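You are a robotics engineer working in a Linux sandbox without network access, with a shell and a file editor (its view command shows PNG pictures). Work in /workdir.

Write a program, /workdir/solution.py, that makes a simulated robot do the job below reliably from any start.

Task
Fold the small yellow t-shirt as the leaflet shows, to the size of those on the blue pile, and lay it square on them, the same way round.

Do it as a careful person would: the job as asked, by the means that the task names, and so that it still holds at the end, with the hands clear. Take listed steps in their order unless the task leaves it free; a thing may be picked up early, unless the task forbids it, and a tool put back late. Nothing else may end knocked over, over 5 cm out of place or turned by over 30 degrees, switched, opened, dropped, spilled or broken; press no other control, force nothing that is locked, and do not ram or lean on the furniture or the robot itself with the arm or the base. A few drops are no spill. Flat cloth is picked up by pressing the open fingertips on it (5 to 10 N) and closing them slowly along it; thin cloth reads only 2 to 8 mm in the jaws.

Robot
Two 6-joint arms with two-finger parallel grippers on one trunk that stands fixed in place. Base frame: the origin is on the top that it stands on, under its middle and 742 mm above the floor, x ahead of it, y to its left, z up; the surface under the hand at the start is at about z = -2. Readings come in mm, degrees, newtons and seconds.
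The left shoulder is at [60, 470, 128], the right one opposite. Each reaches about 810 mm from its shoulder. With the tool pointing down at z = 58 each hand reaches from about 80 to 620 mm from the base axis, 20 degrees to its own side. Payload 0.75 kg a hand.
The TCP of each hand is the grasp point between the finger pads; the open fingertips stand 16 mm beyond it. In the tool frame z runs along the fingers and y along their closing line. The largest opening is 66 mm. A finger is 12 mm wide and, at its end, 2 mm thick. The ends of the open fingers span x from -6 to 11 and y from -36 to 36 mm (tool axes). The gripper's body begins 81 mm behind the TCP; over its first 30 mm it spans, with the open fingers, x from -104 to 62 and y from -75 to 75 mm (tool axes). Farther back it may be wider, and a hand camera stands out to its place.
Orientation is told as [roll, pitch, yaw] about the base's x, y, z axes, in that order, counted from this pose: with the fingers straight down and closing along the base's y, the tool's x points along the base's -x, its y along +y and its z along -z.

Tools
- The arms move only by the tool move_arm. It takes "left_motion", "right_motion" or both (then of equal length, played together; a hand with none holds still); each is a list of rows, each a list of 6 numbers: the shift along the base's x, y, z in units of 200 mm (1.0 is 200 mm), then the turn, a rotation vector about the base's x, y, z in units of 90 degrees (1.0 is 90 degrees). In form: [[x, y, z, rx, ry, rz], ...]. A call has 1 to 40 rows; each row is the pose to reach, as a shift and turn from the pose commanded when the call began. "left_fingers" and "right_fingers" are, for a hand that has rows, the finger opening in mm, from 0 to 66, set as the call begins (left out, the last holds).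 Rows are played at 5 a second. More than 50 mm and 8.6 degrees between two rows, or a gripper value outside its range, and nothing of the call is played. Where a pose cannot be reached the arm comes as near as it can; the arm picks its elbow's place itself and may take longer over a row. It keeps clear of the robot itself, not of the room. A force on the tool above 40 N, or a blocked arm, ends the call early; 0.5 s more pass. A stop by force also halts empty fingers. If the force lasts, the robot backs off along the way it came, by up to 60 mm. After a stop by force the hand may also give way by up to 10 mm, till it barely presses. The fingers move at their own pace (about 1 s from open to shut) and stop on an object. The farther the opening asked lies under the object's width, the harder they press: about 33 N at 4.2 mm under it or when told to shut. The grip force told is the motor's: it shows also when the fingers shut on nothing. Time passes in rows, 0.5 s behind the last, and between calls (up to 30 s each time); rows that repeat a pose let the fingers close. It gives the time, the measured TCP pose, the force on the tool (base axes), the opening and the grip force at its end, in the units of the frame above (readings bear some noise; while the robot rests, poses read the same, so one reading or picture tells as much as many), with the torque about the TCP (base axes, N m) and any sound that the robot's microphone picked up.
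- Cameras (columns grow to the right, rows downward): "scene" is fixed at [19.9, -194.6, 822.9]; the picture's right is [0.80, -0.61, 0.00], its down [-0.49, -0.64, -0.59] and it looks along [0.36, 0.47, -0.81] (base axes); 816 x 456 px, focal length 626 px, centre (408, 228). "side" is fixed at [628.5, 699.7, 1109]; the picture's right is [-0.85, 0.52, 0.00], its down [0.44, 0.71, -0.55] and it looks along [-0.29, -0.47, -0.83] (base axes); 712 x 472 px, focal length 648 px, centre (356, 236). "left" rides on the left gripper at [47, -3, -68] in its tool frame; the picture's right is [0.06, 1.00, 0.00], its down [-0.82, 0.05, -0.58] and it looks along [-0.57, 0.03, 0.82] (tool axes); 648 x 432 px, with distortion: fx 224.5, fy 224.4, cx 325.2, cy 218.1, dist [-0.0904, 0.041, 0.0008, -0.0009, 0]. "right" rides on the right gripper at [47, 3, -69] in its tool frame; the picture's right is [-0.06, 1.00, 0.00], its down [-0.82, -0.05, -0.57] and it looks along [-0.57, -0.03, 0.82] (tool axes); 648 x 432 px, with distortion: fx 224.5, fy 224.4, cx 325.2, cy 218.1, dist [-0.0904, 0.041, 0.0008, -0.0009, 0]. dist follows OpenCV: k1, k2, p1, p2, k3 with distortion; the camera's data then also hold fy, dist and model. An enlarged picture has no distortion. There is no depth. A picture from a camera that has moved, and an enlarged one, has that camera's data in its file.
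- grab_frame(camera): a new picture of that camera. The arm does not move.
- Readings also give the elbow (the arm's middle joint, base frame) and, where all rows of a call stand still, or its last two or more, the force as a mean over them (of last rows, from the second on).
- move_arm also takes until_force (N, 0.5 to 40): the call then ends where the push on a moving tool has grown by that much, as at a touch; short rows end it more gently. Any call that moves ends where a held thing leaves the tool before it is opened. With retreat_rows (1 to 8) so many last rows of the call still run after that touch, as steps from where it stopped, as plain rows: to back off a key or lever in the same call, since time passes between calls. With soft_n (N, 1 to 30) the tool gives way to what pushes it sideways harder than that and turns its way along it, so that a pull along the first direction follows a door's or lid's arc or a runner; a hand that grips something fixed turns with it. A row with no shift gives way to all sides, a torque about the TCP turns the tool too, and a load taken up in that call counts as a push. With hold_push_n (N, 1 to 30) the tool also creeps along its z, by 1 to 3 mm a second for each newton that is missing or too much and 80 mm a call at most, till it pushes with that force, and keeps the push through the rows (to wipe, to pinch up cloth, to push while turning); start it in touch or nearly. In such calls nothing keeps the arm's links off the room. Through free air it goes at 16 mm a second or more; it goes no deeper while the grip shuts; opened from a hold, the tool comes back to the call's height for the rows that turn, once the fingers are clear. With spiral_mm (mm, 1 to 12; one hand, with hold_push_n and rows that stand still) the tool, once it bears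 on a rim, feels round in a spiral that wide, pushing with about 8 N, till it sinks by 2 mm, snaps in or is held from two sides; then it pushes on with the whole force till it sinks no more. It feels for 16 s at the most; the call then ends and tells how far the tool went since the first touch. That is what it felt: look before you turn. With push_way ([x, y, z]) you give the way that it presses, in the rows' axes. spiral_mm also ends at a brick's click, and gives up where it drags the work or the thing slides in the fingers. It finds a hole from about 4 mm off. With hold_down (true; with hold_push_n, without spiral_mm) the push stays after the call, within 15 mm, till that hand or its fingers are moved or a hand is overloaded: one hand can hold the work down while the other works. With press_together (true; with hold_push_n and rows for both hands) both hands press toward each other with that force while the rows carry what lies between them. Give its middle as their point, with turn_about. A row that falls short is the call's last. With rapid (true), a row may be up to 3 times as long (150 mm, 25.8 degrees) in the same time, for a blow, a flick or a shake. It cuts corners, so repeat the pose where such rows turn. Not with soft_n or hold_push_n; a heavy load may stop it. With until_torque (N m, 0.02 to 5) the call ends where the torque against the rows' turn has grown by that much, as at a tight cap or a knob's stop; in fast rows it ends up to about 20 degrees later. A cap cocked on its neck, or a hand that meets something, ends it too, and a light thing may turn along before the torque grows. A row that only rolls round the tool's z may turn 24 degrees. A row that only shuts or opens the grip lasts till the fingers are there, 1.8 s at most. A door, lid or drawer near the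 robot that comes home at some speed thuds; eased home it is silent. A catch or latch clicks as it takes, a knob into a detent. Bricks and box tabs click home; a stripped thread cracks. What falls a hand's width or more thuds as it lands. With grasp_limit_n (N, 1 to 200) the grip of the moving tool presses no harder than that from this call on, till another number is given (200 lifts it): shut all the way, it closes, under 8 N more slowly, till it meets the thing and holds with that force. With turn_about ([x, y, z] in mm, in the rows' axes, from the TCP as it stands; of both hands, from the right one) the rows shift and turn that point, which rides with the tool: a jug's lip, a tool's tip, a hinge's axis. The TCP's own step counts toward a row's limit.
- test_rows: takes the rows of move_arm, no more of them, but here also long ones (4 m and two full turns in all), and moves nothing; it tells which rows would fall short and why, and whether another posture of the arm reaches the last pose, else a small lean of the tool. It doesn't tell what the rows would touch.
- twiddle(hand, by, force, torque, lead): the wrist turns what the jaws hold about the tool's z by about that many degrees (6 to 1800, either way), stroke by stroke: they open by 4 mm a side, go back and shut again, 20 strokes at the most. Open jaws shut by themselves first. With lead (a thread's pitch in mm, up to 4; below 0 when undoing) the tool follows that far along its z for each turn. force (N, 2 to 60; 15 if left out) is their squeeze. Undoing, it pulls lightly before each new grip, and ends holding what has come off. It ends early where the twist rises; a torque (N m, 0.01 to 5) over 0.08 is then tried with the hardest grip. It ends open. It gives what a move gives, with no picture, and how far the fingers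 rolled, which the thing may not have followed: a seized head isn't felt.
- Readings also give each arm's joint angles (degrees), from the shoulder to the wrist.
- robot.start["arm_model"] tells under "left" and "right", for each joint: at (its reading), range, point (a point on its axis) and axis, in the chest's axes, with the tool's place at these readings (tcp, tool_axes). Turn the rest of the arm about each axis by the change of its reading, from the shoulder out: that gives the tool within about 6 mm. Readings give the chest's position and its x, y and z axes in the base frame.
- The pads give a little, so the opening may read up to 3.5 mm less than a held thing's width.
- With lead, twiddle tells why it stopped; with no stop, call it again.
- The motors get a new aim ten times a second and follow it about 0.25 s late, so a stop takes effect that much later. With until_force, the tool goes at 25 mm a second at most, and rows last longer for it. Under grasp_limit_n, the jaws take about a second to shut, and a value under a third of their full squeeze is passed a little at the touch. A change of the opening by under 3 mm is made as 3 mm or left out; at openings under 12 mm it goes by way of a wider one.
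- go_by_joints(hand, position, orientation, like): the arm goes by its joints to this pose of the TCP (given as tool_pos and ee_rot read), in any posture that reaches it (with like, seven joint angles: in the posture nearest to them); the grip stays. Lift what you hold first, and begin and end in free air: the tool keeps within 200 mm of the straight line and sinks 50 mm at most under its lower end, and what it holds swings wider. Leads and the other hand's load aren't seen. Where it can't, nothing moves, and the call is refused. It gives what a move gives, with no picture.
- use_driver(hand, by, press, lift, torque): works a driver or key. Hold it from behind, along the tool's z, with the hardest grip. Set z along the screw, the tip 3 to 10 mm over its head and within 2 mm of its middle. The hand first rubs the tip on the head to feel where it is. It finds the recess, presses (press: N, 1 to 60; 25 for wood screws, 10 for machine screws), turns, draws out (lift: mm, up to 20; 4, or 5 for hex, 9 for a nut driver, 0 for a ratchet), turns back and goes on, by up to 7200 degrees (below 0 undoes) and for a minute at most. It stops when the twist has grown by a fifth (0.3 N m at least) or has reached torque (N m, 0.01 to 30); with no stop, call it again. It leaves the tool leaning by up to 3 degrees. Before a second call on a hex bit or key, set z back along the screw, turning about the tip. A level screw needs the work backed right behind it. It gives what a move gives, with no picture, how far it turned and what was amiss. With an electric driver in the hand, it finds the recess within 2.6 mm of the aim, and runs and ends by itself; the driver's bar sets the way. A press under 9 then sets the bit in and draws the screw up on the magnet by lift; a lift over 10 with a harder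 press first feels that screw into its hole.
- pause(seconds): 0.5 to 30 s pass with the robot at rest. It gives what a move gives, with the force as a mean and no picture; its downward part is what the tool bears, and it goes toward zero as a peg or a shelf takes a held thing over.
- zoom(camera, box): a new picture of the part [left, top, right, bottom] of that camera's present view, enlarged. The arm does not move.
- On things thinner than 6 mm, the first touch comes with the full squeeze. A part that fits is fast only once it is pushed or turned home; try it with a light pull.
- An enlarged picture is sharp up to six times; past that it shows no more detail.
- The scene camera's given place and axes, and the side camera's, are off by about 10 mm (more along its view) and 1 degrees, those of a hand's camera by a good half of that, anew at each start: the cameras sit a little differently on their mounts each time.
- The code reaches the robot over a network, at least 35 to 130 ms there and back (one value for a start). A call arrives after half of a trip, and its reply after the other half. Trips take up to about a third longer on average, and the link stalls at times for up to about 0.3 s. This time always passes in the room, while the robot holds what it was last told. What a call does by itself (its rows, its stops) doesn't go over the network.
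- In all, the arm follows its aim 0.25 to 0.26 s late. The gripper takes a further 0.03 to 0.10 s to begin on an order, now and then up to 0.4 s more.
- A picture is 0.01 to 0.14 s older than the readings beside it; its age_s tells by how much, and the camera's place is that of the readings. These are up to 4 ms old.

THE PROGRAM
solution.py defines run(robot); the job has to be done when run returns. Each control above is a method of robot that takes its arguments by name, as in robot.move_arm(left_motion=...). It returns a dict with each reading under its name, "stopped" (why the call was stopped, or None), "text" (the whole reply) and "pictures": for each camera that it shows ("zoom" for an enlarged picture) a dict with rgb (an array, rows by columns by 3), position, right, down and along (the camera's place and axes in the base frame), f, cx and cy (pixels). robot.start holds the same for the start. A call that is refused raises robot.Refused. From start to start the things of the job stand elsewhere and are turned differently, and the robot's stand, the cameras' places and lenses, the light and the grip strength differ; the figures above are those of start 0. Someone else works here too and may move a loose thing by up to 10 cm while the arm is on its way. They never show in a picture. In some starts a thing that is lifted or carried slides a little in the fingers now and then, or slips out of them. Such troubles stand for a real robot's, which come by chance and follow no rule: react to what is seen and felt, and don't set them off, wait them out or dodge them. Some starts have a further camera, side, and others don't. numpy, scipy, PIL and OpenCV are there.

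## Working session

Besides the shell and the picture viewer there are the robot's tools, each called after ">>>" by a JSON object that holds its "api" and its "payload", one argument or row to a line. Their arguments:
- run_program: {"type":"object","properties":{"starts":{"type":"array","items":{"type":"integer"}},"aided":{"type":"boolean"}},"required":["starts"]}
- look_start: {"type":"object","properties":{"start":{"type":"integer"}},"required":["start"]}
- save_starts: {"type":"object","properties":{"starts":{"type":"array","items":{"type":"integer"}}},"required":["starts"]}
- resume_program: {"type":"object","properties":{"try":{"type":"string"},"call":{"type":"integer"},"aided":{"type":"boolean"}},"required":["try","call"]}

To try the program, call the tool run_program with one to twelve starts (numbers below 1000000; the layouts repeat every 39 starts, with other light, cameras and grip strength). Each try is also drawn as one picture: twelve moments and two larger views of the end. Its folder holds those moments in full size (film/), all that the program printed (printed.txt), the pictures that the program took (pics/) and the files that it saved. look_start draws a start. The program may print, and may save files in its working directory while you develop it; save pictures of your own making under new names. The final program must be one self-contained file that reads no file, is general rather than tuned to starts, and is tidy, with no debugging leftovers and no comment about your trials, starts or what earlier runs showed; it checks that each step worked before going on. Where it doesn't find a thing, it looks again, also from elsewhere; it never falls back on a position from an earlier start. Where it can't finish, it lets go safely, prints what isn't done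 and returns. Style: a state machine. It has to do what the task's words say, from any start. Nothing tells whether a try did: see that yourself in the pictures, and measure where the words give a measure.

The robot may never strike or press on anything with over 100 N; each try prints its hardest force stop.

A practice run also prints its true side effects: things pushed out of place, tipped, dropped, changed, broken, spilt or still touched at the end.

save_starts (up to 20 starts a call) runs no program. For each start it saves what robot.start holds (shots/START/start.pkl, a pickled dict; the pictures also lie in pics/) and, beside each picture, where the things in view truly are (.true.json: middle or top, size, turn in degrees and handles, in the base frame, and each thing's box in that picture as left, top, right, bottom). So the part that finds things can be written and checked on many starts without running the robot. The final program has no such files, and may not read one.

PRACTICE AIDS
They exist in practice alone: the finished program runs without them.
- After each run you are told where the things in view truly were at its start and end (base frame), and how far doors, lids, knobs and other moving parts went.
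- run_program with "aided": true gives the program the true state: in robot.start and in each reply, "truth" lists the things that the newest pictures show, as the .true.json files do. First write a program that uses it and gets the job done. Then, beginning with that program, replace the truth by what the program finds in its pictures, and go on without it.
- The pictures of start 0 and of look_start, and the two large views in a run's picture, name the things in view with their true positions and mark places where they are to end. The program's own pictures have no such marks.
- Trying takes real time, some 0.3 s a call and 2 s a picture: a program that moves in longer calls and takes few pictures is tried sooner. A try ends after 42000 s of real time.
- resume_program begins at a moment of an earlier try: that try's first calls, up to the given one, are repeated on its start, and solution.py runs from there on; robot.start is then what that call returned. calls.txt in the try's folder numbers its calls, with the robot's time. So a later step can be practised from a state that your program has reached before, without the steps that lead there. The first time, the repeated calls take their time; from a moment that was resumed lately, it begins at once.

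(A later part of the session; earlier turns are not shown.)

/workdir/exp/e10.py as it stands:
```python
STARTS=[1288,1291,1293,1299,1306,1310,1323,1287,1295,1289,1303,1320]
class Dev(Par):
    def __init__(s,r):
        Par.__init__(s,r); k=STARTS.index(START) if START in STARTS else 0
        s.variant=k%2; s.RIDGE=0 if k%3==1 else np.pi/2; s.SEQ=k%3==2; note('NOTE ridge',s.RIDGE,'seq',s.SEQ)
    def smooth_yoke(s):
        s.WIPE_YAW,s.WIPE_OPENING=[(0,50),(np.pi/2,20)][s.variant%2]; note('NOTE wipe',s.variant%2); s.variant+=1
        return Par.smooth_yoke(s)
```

```bash
cd /workdir && wc -l src/*.py exp/par.py exp/rest.py exp/devjob.py exp/devtail.py exp/e10.py chain.py && cat src/80_job.py
```

```text
    61 src/10_head.py
    88 src/20_kin.py
   126 src/30_view.py
   135 src/40_calib.py
   176 src/45_plan.py
    94 src/50_arms.py
   125 src/60_cloth.py
    98 src/65_room.py
   183 src/70_hands.py
   126 src/75_places.py
   676 src/80_job.py
    23 exp/par.py
     9 exp/rest.py
    14 exp/devjob.py
    36 exp/devtail.py
     8 exp/e10.py
    53 chain.py
  2031 total

# ---------------------------------------------------------------- the job

# The left hand's poses for the first look (the right's are mirrored): place, yaw, lean and its bearing.
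FIRST_LOOKS = [((230, 250, 380), 0, 0, 0), ((290, 230, 330), 70, 10, 0), ((185, 235, 330), -60, 3, 0),
               ((220, 170, 280), -110, 10, 0), ((200, 200, 300), 0, 18, 90), ((170, 190, 280), 110, 10, 0),
               ((200, 190, 200), 30, 20, 0), ((230, 190, 300), 0, -12, 0)]
MOST_ROUNDS = 12

Sight = namedtuple("Sight", "cloth image views")
Grasp = namedtuple("Grasp", "point ridge")

# Laying the shirt down with two hands: the fingers' opening for the pinch, the widest gap between the
# hands, how far the shirt hangs down, how much of it is trailed out flat, and the fingers' lean at the end.
Lay = namedtuple("Lay", "opening gap hang trail lean")
SPREAD, FLAT = Lay(36, 470, 310, 310, 0.0), Lay(32, 298, 410, 415, 0.4)

# A fold: the fingers' opening, the arc's rise as a share of its radius, and the height and the opening
# at which the fingers let go.
Fold = namedtuple("Fold", "opening rise height release")


def first_possible(attempt, options):
    """What the attempt gives for the first of the options that the arms can do."""
    for option in options:
        try:
            return attempt(option)
        except NoWay:
            continue
    raise NoWay("the arms can do it in none of the ways")


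def abreast(middle, across, gap, z, ridges, strict, lean=(0.0, 0.0)):
    """Stops for two hands that hold an edge between them; across is the bearing from right to left."""
    return {hand: Stop(at_height(middle + SIDE[hand] * gap / 2 * heading(across), z), ridges[hand] + across, strict,
                       False, lean) for hand in HANDS}


def by_hand(stops):
    return {hand: [pair[hand] for pair in stops] for hand in stops[0]}


def leftward(v):
    """The bearing of the line from the right hand to the left, counted so that it passes through +y."""
    return np.pi / 2 + wrap(bearing(v) - np.pi / 2)


class Job:
    """The state machine. Each state is a method that does one step, checks it and names the next state."""

    def __init__(self, robot):
        self.robot, self.hands = robot, Hands(robot)
        self.planner, self.arms = self.hands.planner, self.hands.arms
        self.leaflet = self.leaflet_home = self.pile = self.sight = self.hem = None
        self.pile_top, self.far_edge, self.rounds = 0.0, Frame((600, 0), 0.0), 0
        self.room, self.places, self.steps, self.failures = None, {}, [], 0
        self.last_held, self.last_lay, self.tail, self.folded = [], None, None, []
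        self.undone = "the shirt is not spread out"

    def run(self):
        state = self.look_around
        while state:
            if state != self.assess:
                self.steps.append(state)
            try:
                following = state()
                state, self.failures = following, self.failures * (state == self.assess)
            except (Trouble, self.robot.Refused) as trouble:
                state, self.failures = self.recover(state, trouble), self.failures + 1

    # ------------------------------------------------------------ getting to know the table

    def look_from(self, looks, take):
        views = []
        for point, yaw, lean, toward in looks:
            ways = {}
            for hand in HANDS:
                place = np.multiply(point, [1, SIDE[hand], 1])
                outward = azimuth(hand, place)
                axes = tool_axes(outward + SIDE[hand] * yaw * DEG, lean * DEG, outward + SIDE[hand] * toward * DEG)
                ways[hand] = [inverse(hand, place, axes)]
            self.hands.go(ways, OPEN, step=80)
            views += [take(hand) for hand in HANDS]
        return views

    def look_around(self):
        """Calibrates the hands' cameras, and finds the leaflet, the pile and the table."""
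        hands = self.hands
        views = self.look_from(FIRST_LOOKS, self.arms.view)
        for hand in HANDS:
            own = [view for view in views if view.hand == hand]
            hands.fingers[hand], hands.white[hand] = finger_mask(own), table_white(own)
            for view in own:
                view.clear, view.white = ~grown(hands.fingers[hand], 3), hands.white[hand]
        errors, points = calibrate(views, hands.fingers)
        if len(points) < 50:
            raise Trouble("the pictures do not agree")
        self.arms.errors = errors
        for view in views:
            view.correct(errors[view.hand])
        self.pile = find_pile(views, 30.0)
        self.pile_top = self.pile and height_of(self.pile, points)
        if self.pile_top is None:
            raise Trouble("the pile is not found")
        self.set_leaflet(find_leaflet(views, points, 0.0))
        self.look_at_pile()
        self.feel_table(is_yellow(mosaic(views, ROOM, 10.0)))
        self.set_leaflet(find_leaflet(views, points, self.planner.table))
        if self.leaflet is None:
            self.far_edge = find_far_edge(views, self.planner.table)
        return self.make_room

    def set_leaflet(self, frame):
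        """Without a leaflet ahead, the hands keep out of the unseen room behind the robot."""
        self.leaflet = frame
        self.planner.things["leaflet"] = (leaflet_box(frame, self.planner.table) if frame else
                                          Box(np.array([-300, 0, 120]), np.eye(3), (200, 400, 150)))

    def look_at_pile(self):
        for _ in range(3):
            view = self.view_of_pile()
            pile = find_pile([view], self.pile_top) or find_pile(self.look_from(FIRST_LOOKS[:4], self.hands.view),
                                                                 self.pile_top)
            if pile is None:
                continue
            moved, self.pile = norm(pile.frame.origin - self.pile.frame.origin), pile
            self.planner.things["pile"] = pile_box(pile, self.planner.table, self.pile_top + 5)
            if moved < 25 and pile.dent < 15:
                return
        raise Trouble("the pile is not found")

    def view_of_pile(self):
        middle = at_height(self.pile.frame.place((self.pile.length / 2, 0)), self.pile_top)
        nearer = "left" if middle[1] > 0 else "right"

        def view(option):
            hand, distance, quarters = option
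            posture = looking(hand, middle, distance, self.pile.frame.angle + quarters * np.pi / 2)
            if self.planner.clearance(hand, body(hand, posture, OPEN)) < 15:
                raise NoWay("no room for the camera")
            self.hands.travel({hand: [posture], OTHER[hand]: [parked(OTHER[hand])]}, OPEN)
            return self.hands.view(hand)

        return first_possible(view, itertools.product((nearer, OTHER[nearer]), (400, 360, 320), (1, -1, 0, 2)))

    def feel_table(self, shirt):
        """Each hand touches the bare table at a free spot."""
        room = Places(self.planner, Frame((370, 0), 0.0))
        free = np.minimum.reduce([room.tall, room.low + 30, ROOM.cell * ndimage.distance_transform_edt(~shirt) + 30])
        ways = {}
        for hand in HANDS:
            score = np.minimum(free, 90) - 0.1 * norm(ROOM.xy - [260, SIDE[hand] * 190])
            spot = ROOM.xy.reshape(-1, 2)[np.argmax(score - 100 * (SIDE[hand] * ROOM.xy[..., 1] < 110))]
            ways[hand] = [Stop(at_height(spot, self.pile_top - 30), azimuth(hand, spot), 1.0, True)]
        self.hands.press({hand: path[0] for hand, path in self.hands.plan_anew(ways, 30)[0].items()}, 30)
        self.hands.level = {hand: self.hands.tips(hand)[2] for hand in HANDS}
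        self.planner.table = np.mean(list(self.hands.level.values()))
        self.hands.nudge(dict.fromkeys(HANDS, 80 * UP))

    def choose_places(self):
        self.room = Places(self.planner, self.far_edge)
        collar_far = self.pile.frame.along[0] < 0
        self.places = {"rope": self.room.for_rope(), "spread": self.room.for_spread(collar_far),
                       "flat": self.room.for_flat(collar_far, self.pile.frame.origin[1] > 0)}

    def make_room(self):
        """Sets the leaflet back for the time being if the shirt could not lie flat before it."""
        self.choose_places()
        if self.leaflet:
            now, back, cost = self.leaflet, Frame((515, self.leaflet.origin[1]), 0.0), self.places["flat"][0].cost
            self.set_leaflet(back)
            self.choose_places()
            self.set_leaflet(now)
            if cost - self.places["flat"][0].cost > 0.8:
                self.leaflet_home = self.leaflet_home or now
                self.slide_leaflet(back)
            self.choose_places()
        return self.assess

    def look_at_leaflet(self):
        views = []
        for looks in ([FIRST_LOOKS[4], FIRST_LOOKS[6], FIRST_LOOKS[7]], FIRST_LOOKS[:3]):
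            views += self.look_from(looks, self.hands.view)
            frame = find_leaflet(views, points_in_space(views), self.planner.table)
            if frame:
                return self.set_leaflet(frame)
        raise Trouble("the leaflet is not found")

    def slide_leaflet(self, goal):
        """Takes the leaflet by its two side edges and slides it there, or as far as it goes lightly."""
        frames = [Frame(x[:2], x[2]) for x in np.linspace([*self.leaflet.origin, self.leaflet.angle],
                                                          [*goal.origin, goal.angle], 5)]

        def way(hand, dip, skew, roll):
            finger = turn([0, 0, SIDE[hand] * skew]) @ [0, -SIDE[hand] * np.cos(dip), -np.sin(dip)]
            side = roll * unit(np.cross([1, 0, 0], finger))
            tool = np.column_stack([side, np.cross(finger, side), finger])
            path = []
            for frame, back in [(frames[0], 95), *((frame, 0) for frame in frames), (frames[-1], 70)]:
                card = spin(2, frame.angle) @ spin(1, CARD_LEAN)
                point = card @ ([0, SIDE[hand] * (CARD_HALF_WIDTH - 32), 105] - back * finger)
                path.append(inverse(hand, at_height(frame.origin, self.planner.table) + point, card @ tool))
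            path = np.array(path)
            gap = self.planner.clearance(hand, body(hand, path[:1], 50)).min()
            return (min(joint_room(path).min(), 0.2) - 0.3 * skew - 0.02 * max(0, 10 - gap)
                    - 0.1 * abs(np.diff(path, axis=0)).max()), path

        paths = {hand: max((way(hand, dip * DEG, skew * DEG, roll) for dip in (22, 32) for skew in (0, 8, 16, 24)
                            for roll in (1, -1)), key=lambda found: found[0])[1] for hand in HANDS}
        paths = {hand: np.clip(path, JOINT_LOW, JOINT_HIGH) for hand, path in paths.items()}
        self.hands.travel({hand: [shifted(hand, path[0], [-90, 0, 70]), path[0]] for hand, path in paths.items()}, 56)
        try:
            self.hands.go({hand: path[1:2] for hand, path in paths.items()}, step=20)
            self.hands.nudge(dict.fromkeys(HANDS, 0), 0, grasp_limit_n=14)
            held = self.leaflet.local(self.hands.middle())
            self.hands.go({hand: path[2:-1] for hand, path in paths.items()}, step=20, until_force=13)
            angle = bearing(self.hands.tips("left") - self.hands.tips("right")) - np.pi / 2
            self.set_leaflet(Frame(Frame(self.hands.middle(), angle).place(-held), angle))
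        finally:
            self.hands.nudge(dict.fromkeys(HANDS, 0), 50, grasp_limit_n=200)
            self.hands.go({hand: [shifted(hand, self.arms.joints(hand), extra - 75 * self.arms.aim(hand)[1][:, 2])
                                  for extra in ([0, 0, 0], [-100, 0, 80])] for hand in HANDS})
        self.hands.travel({hand: [parked(hand)] for hand in HANDS}, OPEN)
        self.look_at_leaflet()

    # ------------------------------------------------------------ spreading the shirt out

    def look(self, height=4.0):
        """The shirt from above, looked for farther afield if it is not in the middle."""
        views, aside = [], -40 * np.sign(self.pile.frame.origin[1])
        for x, y in ((245, 155), (330, 400), (180, 170)):
            self.hands.travel({hand: [looking(hand, np.array([x, aside + SIDE[hand] * y, 0]), 450,
                                              -SIDE[hand] * np.pi / 2)] for hand in HANDS}, OPEN)
            views += [self.hands.view(hand) for hand in HANDS]
            mask, seen = self.shirt_in(views, self.planner.table + height)
            if mask.sum() > 4000 and ((grown(mask, 3) & ~seen).sum() < 50 or len(views) == 6):
                self.sight = Sight(Outline(MAP, mask), mosaic(views, MAP, self.planner.table + height), views)
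                return self.sight.cloth
        raise Trouble("the shirt is not found")

    def shirt_in(self, views, z):
        """The cells of the map that are yellow in all the views that show them well, and those shown."""
        mask, seen = True, False
        for view in views:
            image, clear = view.colours(MAP, z)
            clear &= unit(view.position - at_height(MAP.xy, z))[..., 2] > 0.62
            mask, seen = mask & (is_yellow(image) | ~clear), seen | clear
        if self.leaflet:
            u, v = np.moveaxis(self.leaflet.local(MAP.xy), -1, 0)
            mask &= (u < 70) | (abs(v) > 1.3 * CARD_HALF_WIDTH)
        return grown(ndimage.binary_fill_holes(grown(largest_part(grown(mask & seen, -1)), 7)), -6), seen

    def print_shows(self, below=np.inf):
        """Whether the print on the chest shows, no farther from the hem than this."""
        inner = grown(self.sight.cloth.mask, -4) & (self.hem.local(MAP.xy)[..., 0] < below)
        foreign = ~is_yellow(self.sight.image) & (self.sight.image[..., 2] > 0.22)
        return grown(inner & foreign, -1).sum() > 25

    def assess(self):
        """Looks at how the shirt lies and chooses the step that opens it further."""
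        self.rounds += 1
        if self.rounds > MOST_ROUNDS:
            return self.finish
        self.undone, self.folded = "the shirt is not spread out", []
        cloth = self.look()
        self.hem, likeness = find_hem(cloth)
        if self.failures > 1:
            return self.string_out
        if likeness < 0.77 or cloth.area < 85000:
            return self.spread_by_ends if self.far_pairs() else self.string_out
        right_way_round = self.hem.along @ self.pile.frame.along < 0
        if self.print_shows(self.hem.local(cloth.rim)[:, 0].max() - 40) == right_way_round:
            return self.turn_over
        if right_way_round and self.lies_flat():
            return self.assess if self.make_way(need_of_side(self.pile_side(), False), 4.0) else self.fold_side
        return self.spread_by_sleeves if self.steps[-2:] == [self.lay_by_hem] * 2 else self.lay_by_hem
< truncated lines 296-425 >
...e = option
            return self.plan_lift(grasps, place, min(norm(grasps["left"].point - grasps["right"].point) - 15, 420), SPREAD)

        try:
            paths, ridges, place = first_possible(plan, itertools.product(pairs, self.places["spread"][:8]))
        except NoWay:
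            return self.string_out
        paths = self.pinch(paths, SPREAD.opening)
        self.hands.go({hand: [*path[:-1], 0.85 * path[-2] + 0.15 * path[-1]] for hand, path in paths.items()}, step=70)
        self.hands.draw_apart({hand: path[-1] for hand, path in paths.items()})
        return self.lay_down(place, ridges, min(self.hands.gap() + 2, SPREAD.gap), SPREAD)

    def lay_by_hem(self):
        """Hangs the shirt from the hem's corners and lays it flat, the same side up."""
        cloth, hem, grasps = self.sight.cloth, self.hem, {}
        for hand in HANDS:
            side = SIDE[hand] * np.sign(hem.across[1])
            outward = unit(side * hem.across - hem.along)
            corner = cloth.farthest(outward, hem.place((0, side * HALF_HEM)), 45)
            grasps[hand] = Grasp(corner - self.HEM_INSET * outward, hem.angle + side * self.HEM_SLANT)
        try:
            paths, ridges, place = first_possible(
                lambda place: self.plan_lift(grasps, place, FLAT.gap - 20, FLAT, self.HEM_LEAN * hem.along), self.places["flat"][:5])
        except NoWay:
            return self.spread_by_sleeves
        paths = self.pinch(paths, FLAT.opening)
        gap = min(self.hands.gap() + 12, FLAT.gap)
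        self.hands.go({hand: path[:-1] for hand, path in paths.items()}, step=70)
        return self.lay_down(place, ridges, gap, FLAT)

    # ------------------------------------------------------------ folding

    def arc(self, hand, start, end, fold, ridge):
        """Stops that take a pinched edge over from start to end."""
        half, level = (end - start) / 2, self.hands.level[hand]
        return [Stop(at_height(start + half * (1 - np.cos(angle)),
                               level + fold.height * angle / np.pi + (35 + fold.rise * norm(half)) * np.sin(angle)),
                     ridge, 1.0, False, (0.6 * np.cos(angle) - 0.3) * unit(half)) for angle in between(0, np.pi, 8)]

    def share_out(self, points, way, opening):
        """Joint paths for the easiest way to share out these points among the hands."""
        plans = []
        for hands in itertools.permutations(HANDS, len(points)):
            try:
                paths, cost = self.hands.plan_anew({hand: way(hand, point) for hand, point in zip(hands, points)}, opening)
            except NoWay:
                continue
            plans.append((cost, {hand: paths[hand] for hand in hands}))
        if not plans:
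            raise NoWay("the hands cannot get at the shirt where it lies")
        return min(plans, key=lambda plan: plan[0])[1]

    def plan_fold(self, moves, way, fold):
        ridge = bearing(normal(way))
        paths = self.share_out(moves, lambda hand, move: [
            self.on_cloth(hand, Grasp(move[0], ridge), 3.0), *self.arc(hand, *move, fold, ridge)], fold.opening)
        return paths, {hand: end for hand, (_, end) in zip(paths, moves)}

    def fold_over(self, options, way, fold):
        """Folds the cloth that way by the first of these sets of moves, from where to where, that is in reach."""
        hands = self.hands
        paths, ends = first_possible(lambda moves: self.plan_fold(moves, way, fold), options)
        self.pinch(paths, fold.opening)
        arcs = {hand: self.arc(hand, hands.tips(hand)[:2], end, fold, hands.ridge(hand)) for hand, end in ends.items()}
        hands.go(hands.plan_on(arcs), step=35)
        hands.settle({hand: stops[-1].point for hand, stops in arcs.items()})
        self.snap2()
        hands.let_uncurl(paths, fold.release, way)

    def draw(self, now, goal, low, high):
        """Draws what lies between these corners of a frame to the goal, pressed at two places of its leading edge."""
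        middle = (low + high) / 2
        way = unit(now.local(goal.place(middle)) - middle)
        rim = along_polyline([low, (high[0], low[1]), high, (low[0], high[1]), low], 4)
        ahead, aside = (rim - middle) @ way, (rim - middle) @ normal(way)
        frames = [Frame(x[:2], x[2]) for x in np.linspace(
            [*now.place(middle), now.angle], [*goal.place(middle), now.angle + wrap(goal.angle - now.angle)], 4)]

        def plan(back):
            spots = [rim[np.argmax(ahead - 4 * abs(aside - side * max(64, 0.76 * aside.max())))] - middle - back * way
                     for side in (1, -1)]
            return self.share_out(spots, lambda hand, spot: [
                self.on_cloth(hand, Grasp(frame.place(spot + k * np.sign(spot @ normal(way)) * normal(way)),
                                          frame.angle + bearing(way)), 0.2) for k, frame in enumerate(frames)], 36)

        self.hands.drag(first_possible(plan, (0, 35)), 36)

    def make_way(self, need, worth=0.7):
        """Draws the shirt to where the next step has more room, if there is such a place."""
        goal = self.room.better(self.hem, need, worth)
        if goal is None:
            return False
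        try:
            self.draw(self.hem, goal, need.body.min(0) + (25, 28), need.body.max(0) - (50, 28))
        except NoWay:
            return False
        self.hem = goal
        return True

    def pile_side(self):
        return np.sign(self.hem.local(self.pile.frame.origin)[1])

    def cuff(self, side):
        """Where to pinch the sleeve's end, clear of the things around it."""
        cloth = self.sight.cloth
        u, v = self.hem.local(cloth.rim).T
        room = ROOM.sample(np.minimum(self.room.tall, self.room.low + 10), cloth.rim)
        return cloth.inside(cloth.rim[np.argmax(side * v - 0.2 * abs(u - 335)
                                                - 1.5 * np.maximum(0, 22 - room))], 10)

    def side_move(self, point, side):
        """From a place on the side or its sleeve to its mirror image, a little outward to keep the edge taut."""
        u, v = self.hem.local(point)
        along, slack = self.CUFF_END if u > 200 else self.CORNER_END
        return point, self.hem.place((u + along, side * (self.pile.width + slack) - v))

    def fold_side(self):
        """Folds one side in by the hem's corner and the cuff, beginning with the side next to the pile."""
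        self.undone = "the sides are not folded in"
        cloth, hem = self.sight.cloth, self.hem
        side = -self.folded[0] if self.folded else self.pile_side()
        corner = self.side_move(cloth.inside(hem.place((self.CORNER_U, side * HALF_HEM)), 8), side)
        sleeve = np.linspace(self.cuff(side), hem.place((335, side * 150)), 4)[self.FIRST:]
        self.fold_over([[self.side_move(point, side), corner] for point in sleeve], -side * hem.across, self.SIDE_FOLD)
        self.folded.append(side)
        return self.check_side

    def find_folded(self):
        """Finds the shirt's frame anew from its creases and its straight edges."""
        cloth = self.look(7)
        rim = [along_polyline([(0, -60), (0, 60)], 12)]
        for side in (1, -1):
            v, end = (self.pile.width / 2, 380) if side in self.folded else (HALF_HEM + 3, 220)
            rim.append(along_polyline([(20, side * v), (end, side * v)], 12))
        self.hem, depths = cloth.fit(self.hem, np.concatenate(rim), 1.0)
        if np.median(abs(depths)) > 8:
            raise Trouble("the side did not fold straight")
        return cloth

    def check_side(self):
        u, v = self.hem.local(self.find_folded().rim).T
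        if (self.folded[-1] * v).max() > self.pile.width / 2 + 22 and self.steps[-4:].count(self.tuck_in) < 2:
            return self.tuck_in
        if self.make_way(NEED_OF_HEM if len(self.folded) == 2 else need_of_side(-self.folded[0], True)):
            self.find_folded()
        return self.fold_hem if len(self.folded) == 2 else self.fold_side

    def tuck_in(self):
        """Lays in what still sticks out on the side just folded."""
        cloth, side = self.sight.cloth, self.folded[-1]
        point = cloth.inside(cloth.rim[np.argmax(side * self.hem.local(cloth.rim)[:, 1])], 8)
        u = self.hem.local(point)[0]
        end = self.hem.place((325, -35 * side) if u > 270 else (u, 35 * side))
        self.fold_over([[(point, end)]], -side * self.hem.across, self.SIDE_FOLD)
        return self.check_side

    def fold_hem(self):
        self.undone = "the hem is not folded up"
        cloth, hem, moves = self.sight.cloth, self.hem, []
        self.strip = fit_block(cloth, self.hem.angle)
        u, v = hem.local(cloth.rim).T
        at_hem, at_collar = v[u < 25], v[abs(u - u.max() + 60) < 10]
        half = np.clip(np.ptp(at_hem) / 2 - 16, 58, 68)
        for side in (1, -1):
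            start = cloth.inside(hem.place((0, (at_hem.min() + at_hem.max()) / 2 + side * half)), 9)
            moves.append((start, hem.place((u.max() - self.HEM_SHORT - hem.local(start)[0],
                                            (at_collar.min() + at_collar.max()) / 2 + side * (half + 4)))))
        self.fold_over([moves], hem.along, self.HEM_FOLD)
        self.make_way(NEED_OF_PACKET)
        return self.carry_to_pile

    def carry_stops(self, packet, grips, across):
        """Stops that take all layers at the shoulders, hang the packet up and lay it on the pile the other side up."""
        pile, top, frame = self.pile.frame, self.pile_top, packet.frame
        left = np.sign(frame.across[1])
        first, last = leftward(left * frame.across), leftward(-left * pile.across)
        gap, off = across[0] - across[1], left * np.mean(across)
        hang = frame.local(np.mean(grips, 0))[0] - self.CARRY_OPENING / 2
        ridges, tilt = dict.fromkeys(HANDS, 0.0), self.TILT
        stops = [{hand: Stop(at_height(grip, self.hands.level[hand] + self.CARRY_OPENING / 2 * np.sin(tilt)), first,
                             3.0, True, slope=-tilt * frame.along) for hand, grip in zip(HANDS, grips)}]
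        high = top + hang + 35
        for share in (0.15, 0.45, 0.75, 1):
            stops.append(abreast(frame.place((hang - 0.7 * hang * share ** 1.5, off)), first, gap, high * share,
                                 ridges, 2.0, (0.8 * share - 0.6) * frame.along))
        begin, end = frame.place((0.3 * hang, off)), pile.place((self.TOUCH, -off))
        for x in between([*begin, first], [*end, last], 5):
            clear_of_mast = np.sqrt(max(0, 1 - (x[1] / 210) ** 2)) * 150
            stops.append(abreast(np.array([max(x[0], clear_of_mast or x[0]), x[1]]), x[2], gap, high, ridges, 2.0,
                                 -0.5 * pile.along))
        for share in np.linspace(0, 1, 8):
            u, z = self.TOUCH + (hang + self.BEYOND - self.TOUCH) * share, top + 20 + (hang - 20 - self.SINK) * (1 - share ** 1.25)
            stops.append(abreast(pile.place((u, -off)), last, gap, z, ridges, 3.0, -0.6 * pile.along))
        return stops

    def carry_to_pile(self):
        """Hangs the packet from its collar end, which keeps its folds shut, and lays it on the pile."""
        self.undone = "the shirt is not on the pile"
        self.look_at_pile()
        hands, cloth = self.hands, self.look(10)
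        packet = self.packet = fit_block(cloth, self.hem.angle)
        u, v = packet.frame.local(cloth.rim).T

        def plan(across):
            grips = [packet.frame.place((u[abs(v - place) < 5].max() - self.CARRY_INSET, place))
                     for place in np.sign(packet.frame.across[1]) * np.array(across)]
            stops = self.carry_stops(packet, grips, across)
            return stops, hands.plan_anew(by_hand(stops), self.CARRY_OPENING)[0]

        stops, paths = first_possible(plan, [(64, -64), (69, -69), (40, -70), (70, -40)])
        paths = hands.pinch(paths, self.CARRY_OPENING, dict.fromkeys(HANDS, -packet.frame.along))
        hands.go({hand: path[:2] for hand, path in paths.items()})
        self.snap()
        hands.go({hand: path[2:9] for hand, path in paths.items()})
        hands.settle({hand: stop.point for hand, stop in stops[9].items()})
        self.snap()
        hands.go({hand: path[9:] for hand, path in paths.items()}, step=30)
        hands.settle({hand: stop.point for hand, stop in stops[-1].items()})
        self.snap()
        if self.STROKE:
            self.stroke_out(True)
        else:
            hands.let_uncurl(HANDS, OPEN, self.pile.frame.along)
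        return self.check_pile

    def stroke_out(self, holding):
        """Opens so that the upper fingers sink behind the curled edge, and strokes it out flat."""
        hands, along, paths = self.hands, self.pile.frame.along, {}
        hands.holding = set()
        hands.nudge(dict.fromkeys(HANDS, 0), 44)
        for hand in HANDS:
            rise = self.pile_top + 6 + 22 * abs(self.arms.aim(hand)[1][2, 1]) - hands.tips(hand)[2]
            paths[hand] = [shifted(hand, self.arms.joints(hand), at_height(on * along, z))
                           for on, z in ((10, 0), (30, rise / 2), (60, rise), (85, rise), (100, 50))]
        hands.go(paths, step=15)

    def check_pile(self):
        views = [self.view_of_pile()]
        z = self.pile_top + 20
        hull = cv2.convexHull(np.float32(MAP.xy[self.shirt_in(views, z)[0]]))[:, 0]
        self.sight = Sight(Outline(MAP, MAP.fill(hull)), mosaic(views, MAP, z), views)
        self.packet = fit_block(self.sight.cloth, self.pile.frame.angle)
        return self.finish

    # ------------------------------------------------------------ ending

    def recover(self, state, trouble):
        """Puts down whatever is held and gets the hands clear, so that the job can go on from a new look."""
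        print("%s: %s" % (state.__name__, str(trouble)[:60]))
        hands = self.hands
        try:
            holders = sorted((hand for hand in hands.holding if self.arms.opening(hand) >= 0.5),
                             key=lambda hand: SIDE[hand] * self.pile.frame.origin[1])[:1]
            hands.holding = set(holders)
            hands.let_go([hand for hand in HANDS if hand not in holders])
            for hand in holders:
                hands.travel({OTHER[hand]: [parked(OTHER[hand])]})
                hands.go(first_possible(lambda place: hands.plan_on(
                    {hand: self.rope_stops(hand, hands.tips(hand) + 30 * UP, 0.0, place)}), self.places["rope"][:4]), step=70)
                hands.let_go([hand])
        except (Trouble, self.robot.Refused):
            hands.holding = set()
            self.arms.play({hand: [shifted(hand, self.arms.joints(hand), 40 * UP)] for hand in HANDS}, 30)
        return self.assess if self.places else None

    def finish(self):
        if self.leaflet_home:
            self.look_at_leaflet()
            self.slide_leaflet(self.leaflet_home)
        self.hands.travel({hand: [parked(hand)] for hand in HANDS}, OPEN)
```

```bash
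cd /workdir && cat exp/par.py exp/rest.py exp/devjob.py exp/devtail.py exp/e10.py mk.sh fk.sh
```

```text
class Par(Job):
    SIDE_FOLD=Fold(32,.5,40,18,50); HEM_FOLD=Fold(32,.6,40,30,50); NARROWER=26; TAPER=.022; SHORTER=-5; TILT=.15; CARRY_OPENING=54; CARRY_INSET=21; TOUCH=-5; SINK=5; LAY_LEAN=.9; BEYOND=18
    SEQ=False; RIDGE=np.pi/2; WIPE_END=375; WIPE_YAW=0; WIPE_STRICT=1.; WIPE_OPENING=50
    def snap2(s):
        note('  tools',*[(np.int_(100*s.arms.pose(h)[1][:,2]),np.int_(100*s.arms.pose(h)[1][:,1])) for h in HANDS]); [s.hands.view(h) for h in HANDS if s.HANDSNAP]
    HANDSNAP=False; HEM_INSET=11; HEM_SLANT=np.pi/4; HEM_LEAN=.4
    def snap(s):
        s.robot.grab_frame(camera='scene'); s.snap2(); s.robot.shirt()
    def blk(s,name,b,ref=None):
        note('BLOCK',name,b.frame.origin if ref is None else ref.local(b.frame.origin),round(wrap(b.frame.angle-(ref.angle if ref else 0))/DEG,1),np.array(b[1:]))
    def fold_hem(s):
        try: return Job.fold_hem(s)
        finally: s.blk('strip',s.strip)
    def make_way(s,*a):
        f=s.hem; r=Job.make_way(s,*a); g=s.hem
        if r: note('NOTE slide',f.origin,round(f.angle/DEG),'to',g.origin,round(g.angle/DEG))
        return r
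    def check_pile(s):
        s.blk('packet',s.packet)
        try: n=Job.check_pile(s)
        finally: s.show(s.sight.image)
        s.blk('laid',s.packet,s.pile.frame); s.blk('pile',s.pile); return n
import re as _re
def restore(s,run):
    d='/workdir/runs/'+run; cal=_pk.load(open(d+'/cal.pkl','rb')); s.arms.errors,s.hands.white,s.hands.fingers=cal[:3]
    t=[l for l in open(d+'/notes.txt') if l.startswith('places')][-1].replace('np.float64','').replace('None','0 0 0'); x=[float(v) for v in _re.findall(r'-?\d+\.?\d*',t[t.index('level'):])]
    s.hands.level=dict(left=x[0],right=x[1]); s.planner.table=(x[0]+x[1])/2
    s.pile=Block(Frame(np.array(x[2:4])-x[5]/2*heading(x[4]*DEG),x[4]*DEG),*x[5:9]); s.pile_top=x[9]; s.planner.things['pile']=pile_box(s.pile,s.planner.table,s.pile_top+5)
    s.set_leaflet(Frame(x[10:12],x[12]*DEG) if x[10] else None); s.far_edge=Frame((600 if x[10] else 450,0),0.); s.choose_places()
    for h in HANDS:
        p,A=s.arms.command[h]; s.arms.doubt[h]=5.

class DevLog(Dev):
    def show(s,im):
        n=s.robot.n; cv2.imwrite(f'o{n:03d}.png',np.uint8(np.clip(im[::-1,::-1,::-1]*210,0,255))[30:470,40:-60]); keep(f'o{n:03d}',(s.robot.shirt(),np.float16(im)))
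    def look(s,*a):
        c=Dev.look(s,*a); s.show(s.sight.image); return c
    def choose_places(s):
        Dev.choose_places(s); note('places',{k:(v[0].frame.origin,round(v[0].frame.angle/DEG),round(v[0].cost,1)) for k,v in s.places.items()},'level',s.hands.level,'pile',s.pile.frame.place((s.pile.length/2,0)),round(s.pile.frame.angle/DEG),np.array([*s.pile[1:],s.pile_top]),'leaflet',s.leaflet and (s.leaflet.origin,round(s.leaflet.angle/DEG)))
        keep('cal',(s.arms.errors,s.hands.white,s.hands.fingers,None))
    def assess(s):
        n=Dev.assess(s); h,l=find_hem(s.sight.cloth); note('ROUND',s.rounds,'area',int(s.sight.cloth.area),'like',round(l,2),'len',h and h.local(s.sight.cloth.rim).max(0),'print',h and s.print_shows(),'->',n.__name__); return n
    def recover(s,state,t):
        note('TROUBLE',state.__name__,t,_tb.format_exc().split('\n')[3:-2:2] if isinstance(t,NoWay) else ''); return Dev.recover(s,state,t)
def run(robot): DevLog(robot).run()

# ======== development only
import pickle as _pk, time as _tm, os as _os, sys as _sys, traceback as _tb
np.set_printoptions(precision=1,suppress=True,linewidth=220)
START=int(_os.getcwd().split('start')[-1].split('_')[0]) if 'start' in _os.getcwd() else 0
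_LOG=[]
def note(*a):
    with open('notes.txt','a') as f: print(*a,file=f)
def keep(name,obj): _pk.dump(obj,open(name+'.pkl','wb'))
class Proxy:
    def __init__(s,r): s.r=r; s.start=r.start; s.Refused=r.Refused; s.t0=_tm.time(); s.truth=r.start.get('truth',[]); s.n=0
    def __getattr__(s,name):
        def call(**kw):
            o=getattr(s.r,name)(**kw); s.n+=1
            pics=o.get('pictures') or {}
            for c,p in pics.items(): cv2.imwrite(f'c{s.n:03d}_{c}.png',np.ascontiguousarray(p['rgb'][...,::-1]),[cv2.IMWRITE_PNG_COMPRESSION,1])
            _LOG.append((name,kw,{**o,'pictures':{c:{k:v for k,v in p.items() if k!='rgb'} for c,p in pics.items()}}))
            if o.get('truth'): s.truth=o['truth']
            if name=='move_arm':
                hs=[h for h in HANDS if h+'_motion' in kw]
                note(f"#{s.n} {o['time']:.1f}s/{_tm.time()-s.t0:.0f} rows {len(kw[hs[0]+'_motion'])}",*[f"{h[0]}:{read_pose(o,h)[0].round().astype(int)} F{np.array(o[h+'_ft_force'])} w{o[h+'_gripper_width']}/{o[h+'_finger_force']:.0f}" for h in hs],(o['stopped'] or '')[:70])
                for l in o['text'].split('\n'):
                    if not any(k in l for k in('left_','right_','chest','time:','joints allow','stopped in')): note('   !!',l)
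            elif pics: note(f'#{s.n} pic',*pics)
            return o
        return call
    def shirt(s):
        for t in s.truth:
            if 'yellow' in t['name']:
                note('  truth own',np.int_(t['own_corners']).tolist(),'neck',t['neck'],'open',t['lies_open'],'top',t['top_z'],{k:v for k,v in t.items() if k not in('own_corners','neck','lies_open','top_z','name','centre','corners','box')}); return t
_run=run
def run(robot):
    p=Proxy(robot)
    try: _run(p)
    except Exception: note(_tb.format_exc()); print(_tb.format_exc()[-90:])
    finally: keep('log',_LOG)
STARTS=[1288,1291,1293,1299,1306,1310,1323,1287,1295,1289,1303,1320]
class Dev(Par):
    def __init__(s,r):
        Par.__init__(s,r); k=STARTS.index(START) if START in STARTS else 0
        s.variant=k%2; s.RIDGE=0 if k%3==1 else np.pi/2; s.SEQ=k%3==2; note('NOTE ridge',s.RIDGE,'seq',s.SEQ)
    def smooth_yoke(s):
        s.WIPE_YAW,s.WIPE_OPENING=[(0,50),(np.pi/2,20)][s.variant%2]; note('NOTE wipe',s.variant%2); s.variant+=1
        return Par.smooth_yoke(s)
#!/bin/sh
cat src/[0-9]*.py exp/par.py exp/rest.py exp/$1.py exp/devjob.py exp/devtail.py > solution.py
#!/bin/bash
# dry runs, two at a time
printf '%s\n' "$@" | xargs -P2 -I{} sh -c 'OMP_NUM_THREADS=1 timeout 100 python3 fake.py {} 2>&1 | uniq | cut -c1-200 | tail -n 4 | sed "s/^/{}: /"'
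```

```bash
cd /workdir && sed -n 294,428p src/80_job.py
```

```text
        cloth = self.sight.cloth
        nearest = {hand: cloth.rim[norm(cloth.rim - forward(hand, path[0])[0][:2]).argmin()]
                   for hand, path in paths.items()}
        return self.hands.pinch(paths, opening, {hand: cloth.inward(point)[0] for hand, point in nearest.items()})

    def corner(self, tip):
        inward = self.sight.cloth.inward(tip)[0]
        return Grasp(tip + 14 * inward, bearing(inward))

    def crowded(self, point):
        room = min(ROOM.sample(np.minimum(self.room.tall, self.room.low), point),
                   *(norm(point - SHOULDER[hand][:2]) - 170 for hand in HANDS))
        return min(200.0, 5 * max(0.0, 22 - room))

    def sleeve_tips(self):
        """The outermost corners of the sleeves, by the hand on whose side they lie."""
        cloth, hem = self.sight.cloth, self.hem
        sides = {hand: SIDE[hand] * np.sign(hem.across[1]) for hand in HANDS}
        return {hand: self.corner(cloth.farthest(side * hem.across + 0.4 * hem.along, hem.place((300, side * 200)), 130))
                for hand, side in sides.items()}

    def far_pairs(self):
        """Pairs of sharp corners so far apart that they are ends of the shirt, other than those last held."""
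        pairs, least = [], 375 if self.last_lay else 410
        corners = [(self.corner(tip), share) for tip, share in self.sight.cloth.tips()]
        for (a, share_a), (b, share_b) in itertools.permutations(corners, 2):
            span, leftness = norm(a.point - b.point), unit(a.point - b.point)[1]
            again = sum(min(norm(a.point - held), norm(b.point - held)) < 70 for held in self.last_held) == 2
            if span > least and not again and leftness > -0.2:
                cost = 400 * (share_a + share_b) + self.crowded(a.point) + self.crowded(b.point) - span - 20 * leftness
                pairs.append((cost, {"left": a, "right": b}))
        return [pair for _, pair in sorted(pairs, key=lambda found: found[0])]

    def rope_stops(self, hand, start, ridge, place):
        """Lifts the shirt clear from the start and draws it out along the table."""
        side = place.left * SIDE[hand]
        reach = place.frame.place((0, -270 * side)) - SHOULDER[hand][:2]
        too_far = max(0.0, norm(reach) - 615)
        top = at_height(SHOULDER[hand][:2] + reach - too_far * unit(reach), 535)
        end = at_height(place.frame.place((0, (too_far + 265) * side)), 40)
        self.last_held, self.last_lay, self.tail = [], None, top[:2]
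        return [Stop(point, ridge, 0.02) for point in [*between(start, top, 7), top, *between(top, end, 9)]]

    def hang_from(self, grasps):
        """Hangs the shirt from the first of these corners in reach and lays it down lengthwise, away from the pile."""
        first = "left" if self.pile.frame.origin[1] < 0 else "right"

        def plan(option):
            grasp, hand, place = option
            down = self.on_cloth(hand, grasp, 0.5)
            above = down.point + 70 * UP
            stops = [down, Stop(above, grasp.ridge, 0.5), *self.rope_stops(hand, above, grasp.ridge, place)]
            return self.hands.plan_anew({hand: stops}, 36)[0]

        paths = first_possible(plan, itertools.product(grasps, (first, OTHER[first]), self.places["rope"][:3]))
        self.hands.go(self.pinch(paths, 36), step=70)
        self.hands.let_go(paths)
        return self.assess

    def string_out(self):
        """Takes the corner that sticks out most, or that hung lowest, so that an end of the shirt comes out."""
        cloth = self.sight.cloth
        tips = sorted(cloth.tips(), key=lambda tip: self.crowded(self.corner(tip[0]).point) + (
            50 * tip[1] - norm(tip[0] - cloth.core()) if self.tail is None else 300 * tip[1] + norm(tip[0] - self.tail)))
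        return self.hang_from([self.corner(tip) for tip, _ in tips[max(0, self.failures - 2):] + tips])

    def turn_over(self):
        """Takes the sleeve next to the pile over to the other side, which turns the shirt face down."""
        return self.hang_from([self.sleeve_tips()["left" if self.pile.frame.origin[1] > 0 else "right"]])

    def lay_stops(self, place, ridges, gap, lay):
        """Lowers the hanging shirt so that it trails behind the hands and ends flat at the place."""
        flat = max(24, lay.hang - lay.trail + 20)
        track = [*np.linspace((lay.trail + 50, lay.hang + 50), (38, flat), 10), (8, 9)]
        pairs = [abreast(place.frame.place((u, 0)), leftward(place.left * place.frame.across), gap,
                         self.planner.table + z, ridges, 0.1 if z > 150 else 1.0, lay.lean * place.frame.along * (z < 150))
                 for u, z in track]
        for hand, stop in itertools.chain(*(pair.items() for pair in pairs)):
            stop.point[2] = max(stop.point[2], self.ground(hand, stop.point, 25) + 9)
        return pairs

    def plan_lift(self, grasps, place, gap, lay, lean=(0.0, 0.0)):
        """Plans the whole of picking up two corners, drawing them apart and laying the shirt at the place."""
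        line = grasps["left"].point - grasps["right"].point
        start = np.r_[grasps["right"].point + line / 2, leftward(line), min(gap, norm(line)), 70]
        end = np.r_[place.frame.place((lay.trail + 20, 0)), leftward(place.left * place.frame.across), gap, lay.hang + 50]
        ridges = {hand: grasps[hand].ridge - start[2] for hand in HANDS}
        shares = np.linspace(0, 1, 7)[:, None] ** [1.6, 1.6, 1.3, 1, 0.8]
        stops = [{hand: self.on_cloth(hand, grasps[hand], 1.0, lean) for hand in HANDS}]
        stops += [abreast(x[:2], *x[2:], ridges, 0.1) for x in start + shares * (end - start)]
        stops += self.lay_stops(place, ridges, lay.gap, lay)
        paths = self.hands.plan_anew(by_hand(stops), lay.opening)[0]
        return {hand: path[:9] for hand, path in paths.items()}, ridges, place

    def lay_down(self, place, ridges, gap, lay):
        stops = self.lay_stops(place, ridges, gap, lay)
        self.hands.go(self.hands.plan_on(by_hand(stops)), step=60)
        self.hands.settle({hand: stop.point for hand, stop in stops[-1].items()})
        self.last_held = [self.hands.tips(hand)[:2] for hand in HANDS]
        self.last_lay, self.tail = lay, place.frame.place((lay.trail + 100, 0))
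        self.hands.let_go(HANDS)
        return self.assess

    def spread_by_ends(self):
        return self.spread(self.far_pairs()[:4])

    def spread_by_sleeves(self):
        return self.spread([self.sleeve_tips()])

    def spread(self, pairs):
        """Hangs the shirt between the first of these pairs of corners in reach and lays it down broadside."""
        def plan(option):
            grasps, place = option
            return self.plan_lift(grasps, place, min(norm(grasps["left"].point - grasps["right"].point) - 15, 420), SPREAD)

        try:
            paths, ridges, place = first_possible(plan, itertools.product(pairs, self.places["spread"][:8]))
        except NoWay:
            return self.string_out
        paths = self.pinch(paths, SPREAD.opening)
        self.hands.go({hand: [*path[:-1], 0.85 * path[-2] + 0.15 * path[-1]] for hand, path in paths.items()}, step=70)
        self.hands.draw_apart({hand: path[-1] for hand, path in paths.items()})
        return self.lay_down(place, ridges, min(self.hands.gap() + 2, SPREAD.gap), SPREAD)

    def lay_by_hem(self):
        """Hangs the shirt from the hem's corners and lays it flat, the same side up."""
        cloth, hem, grasps = self.sight.cloth, self.hem, {}
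        for hand in HANDS:
            side = SIDE[hand] * np.sign(hem.across[1])
            outward = unit(side * hem.across - hem.along)
            corner = cloth.farthest(outward, hem.place((0, side * HALF_HEM)), 45)
            grasps[hand] = Grasp(corner - self.HEM_INSET * outward, hem.angle + side * self.HEM_SLANT)
        try:
            paths, ridges, place = first_possible(
                lambda place: self.plan_lift(grasps, place, FLAT.gap - 20, FLAT, self.HEM_LEAN * hem.along), self.places["flat"][:5])
```

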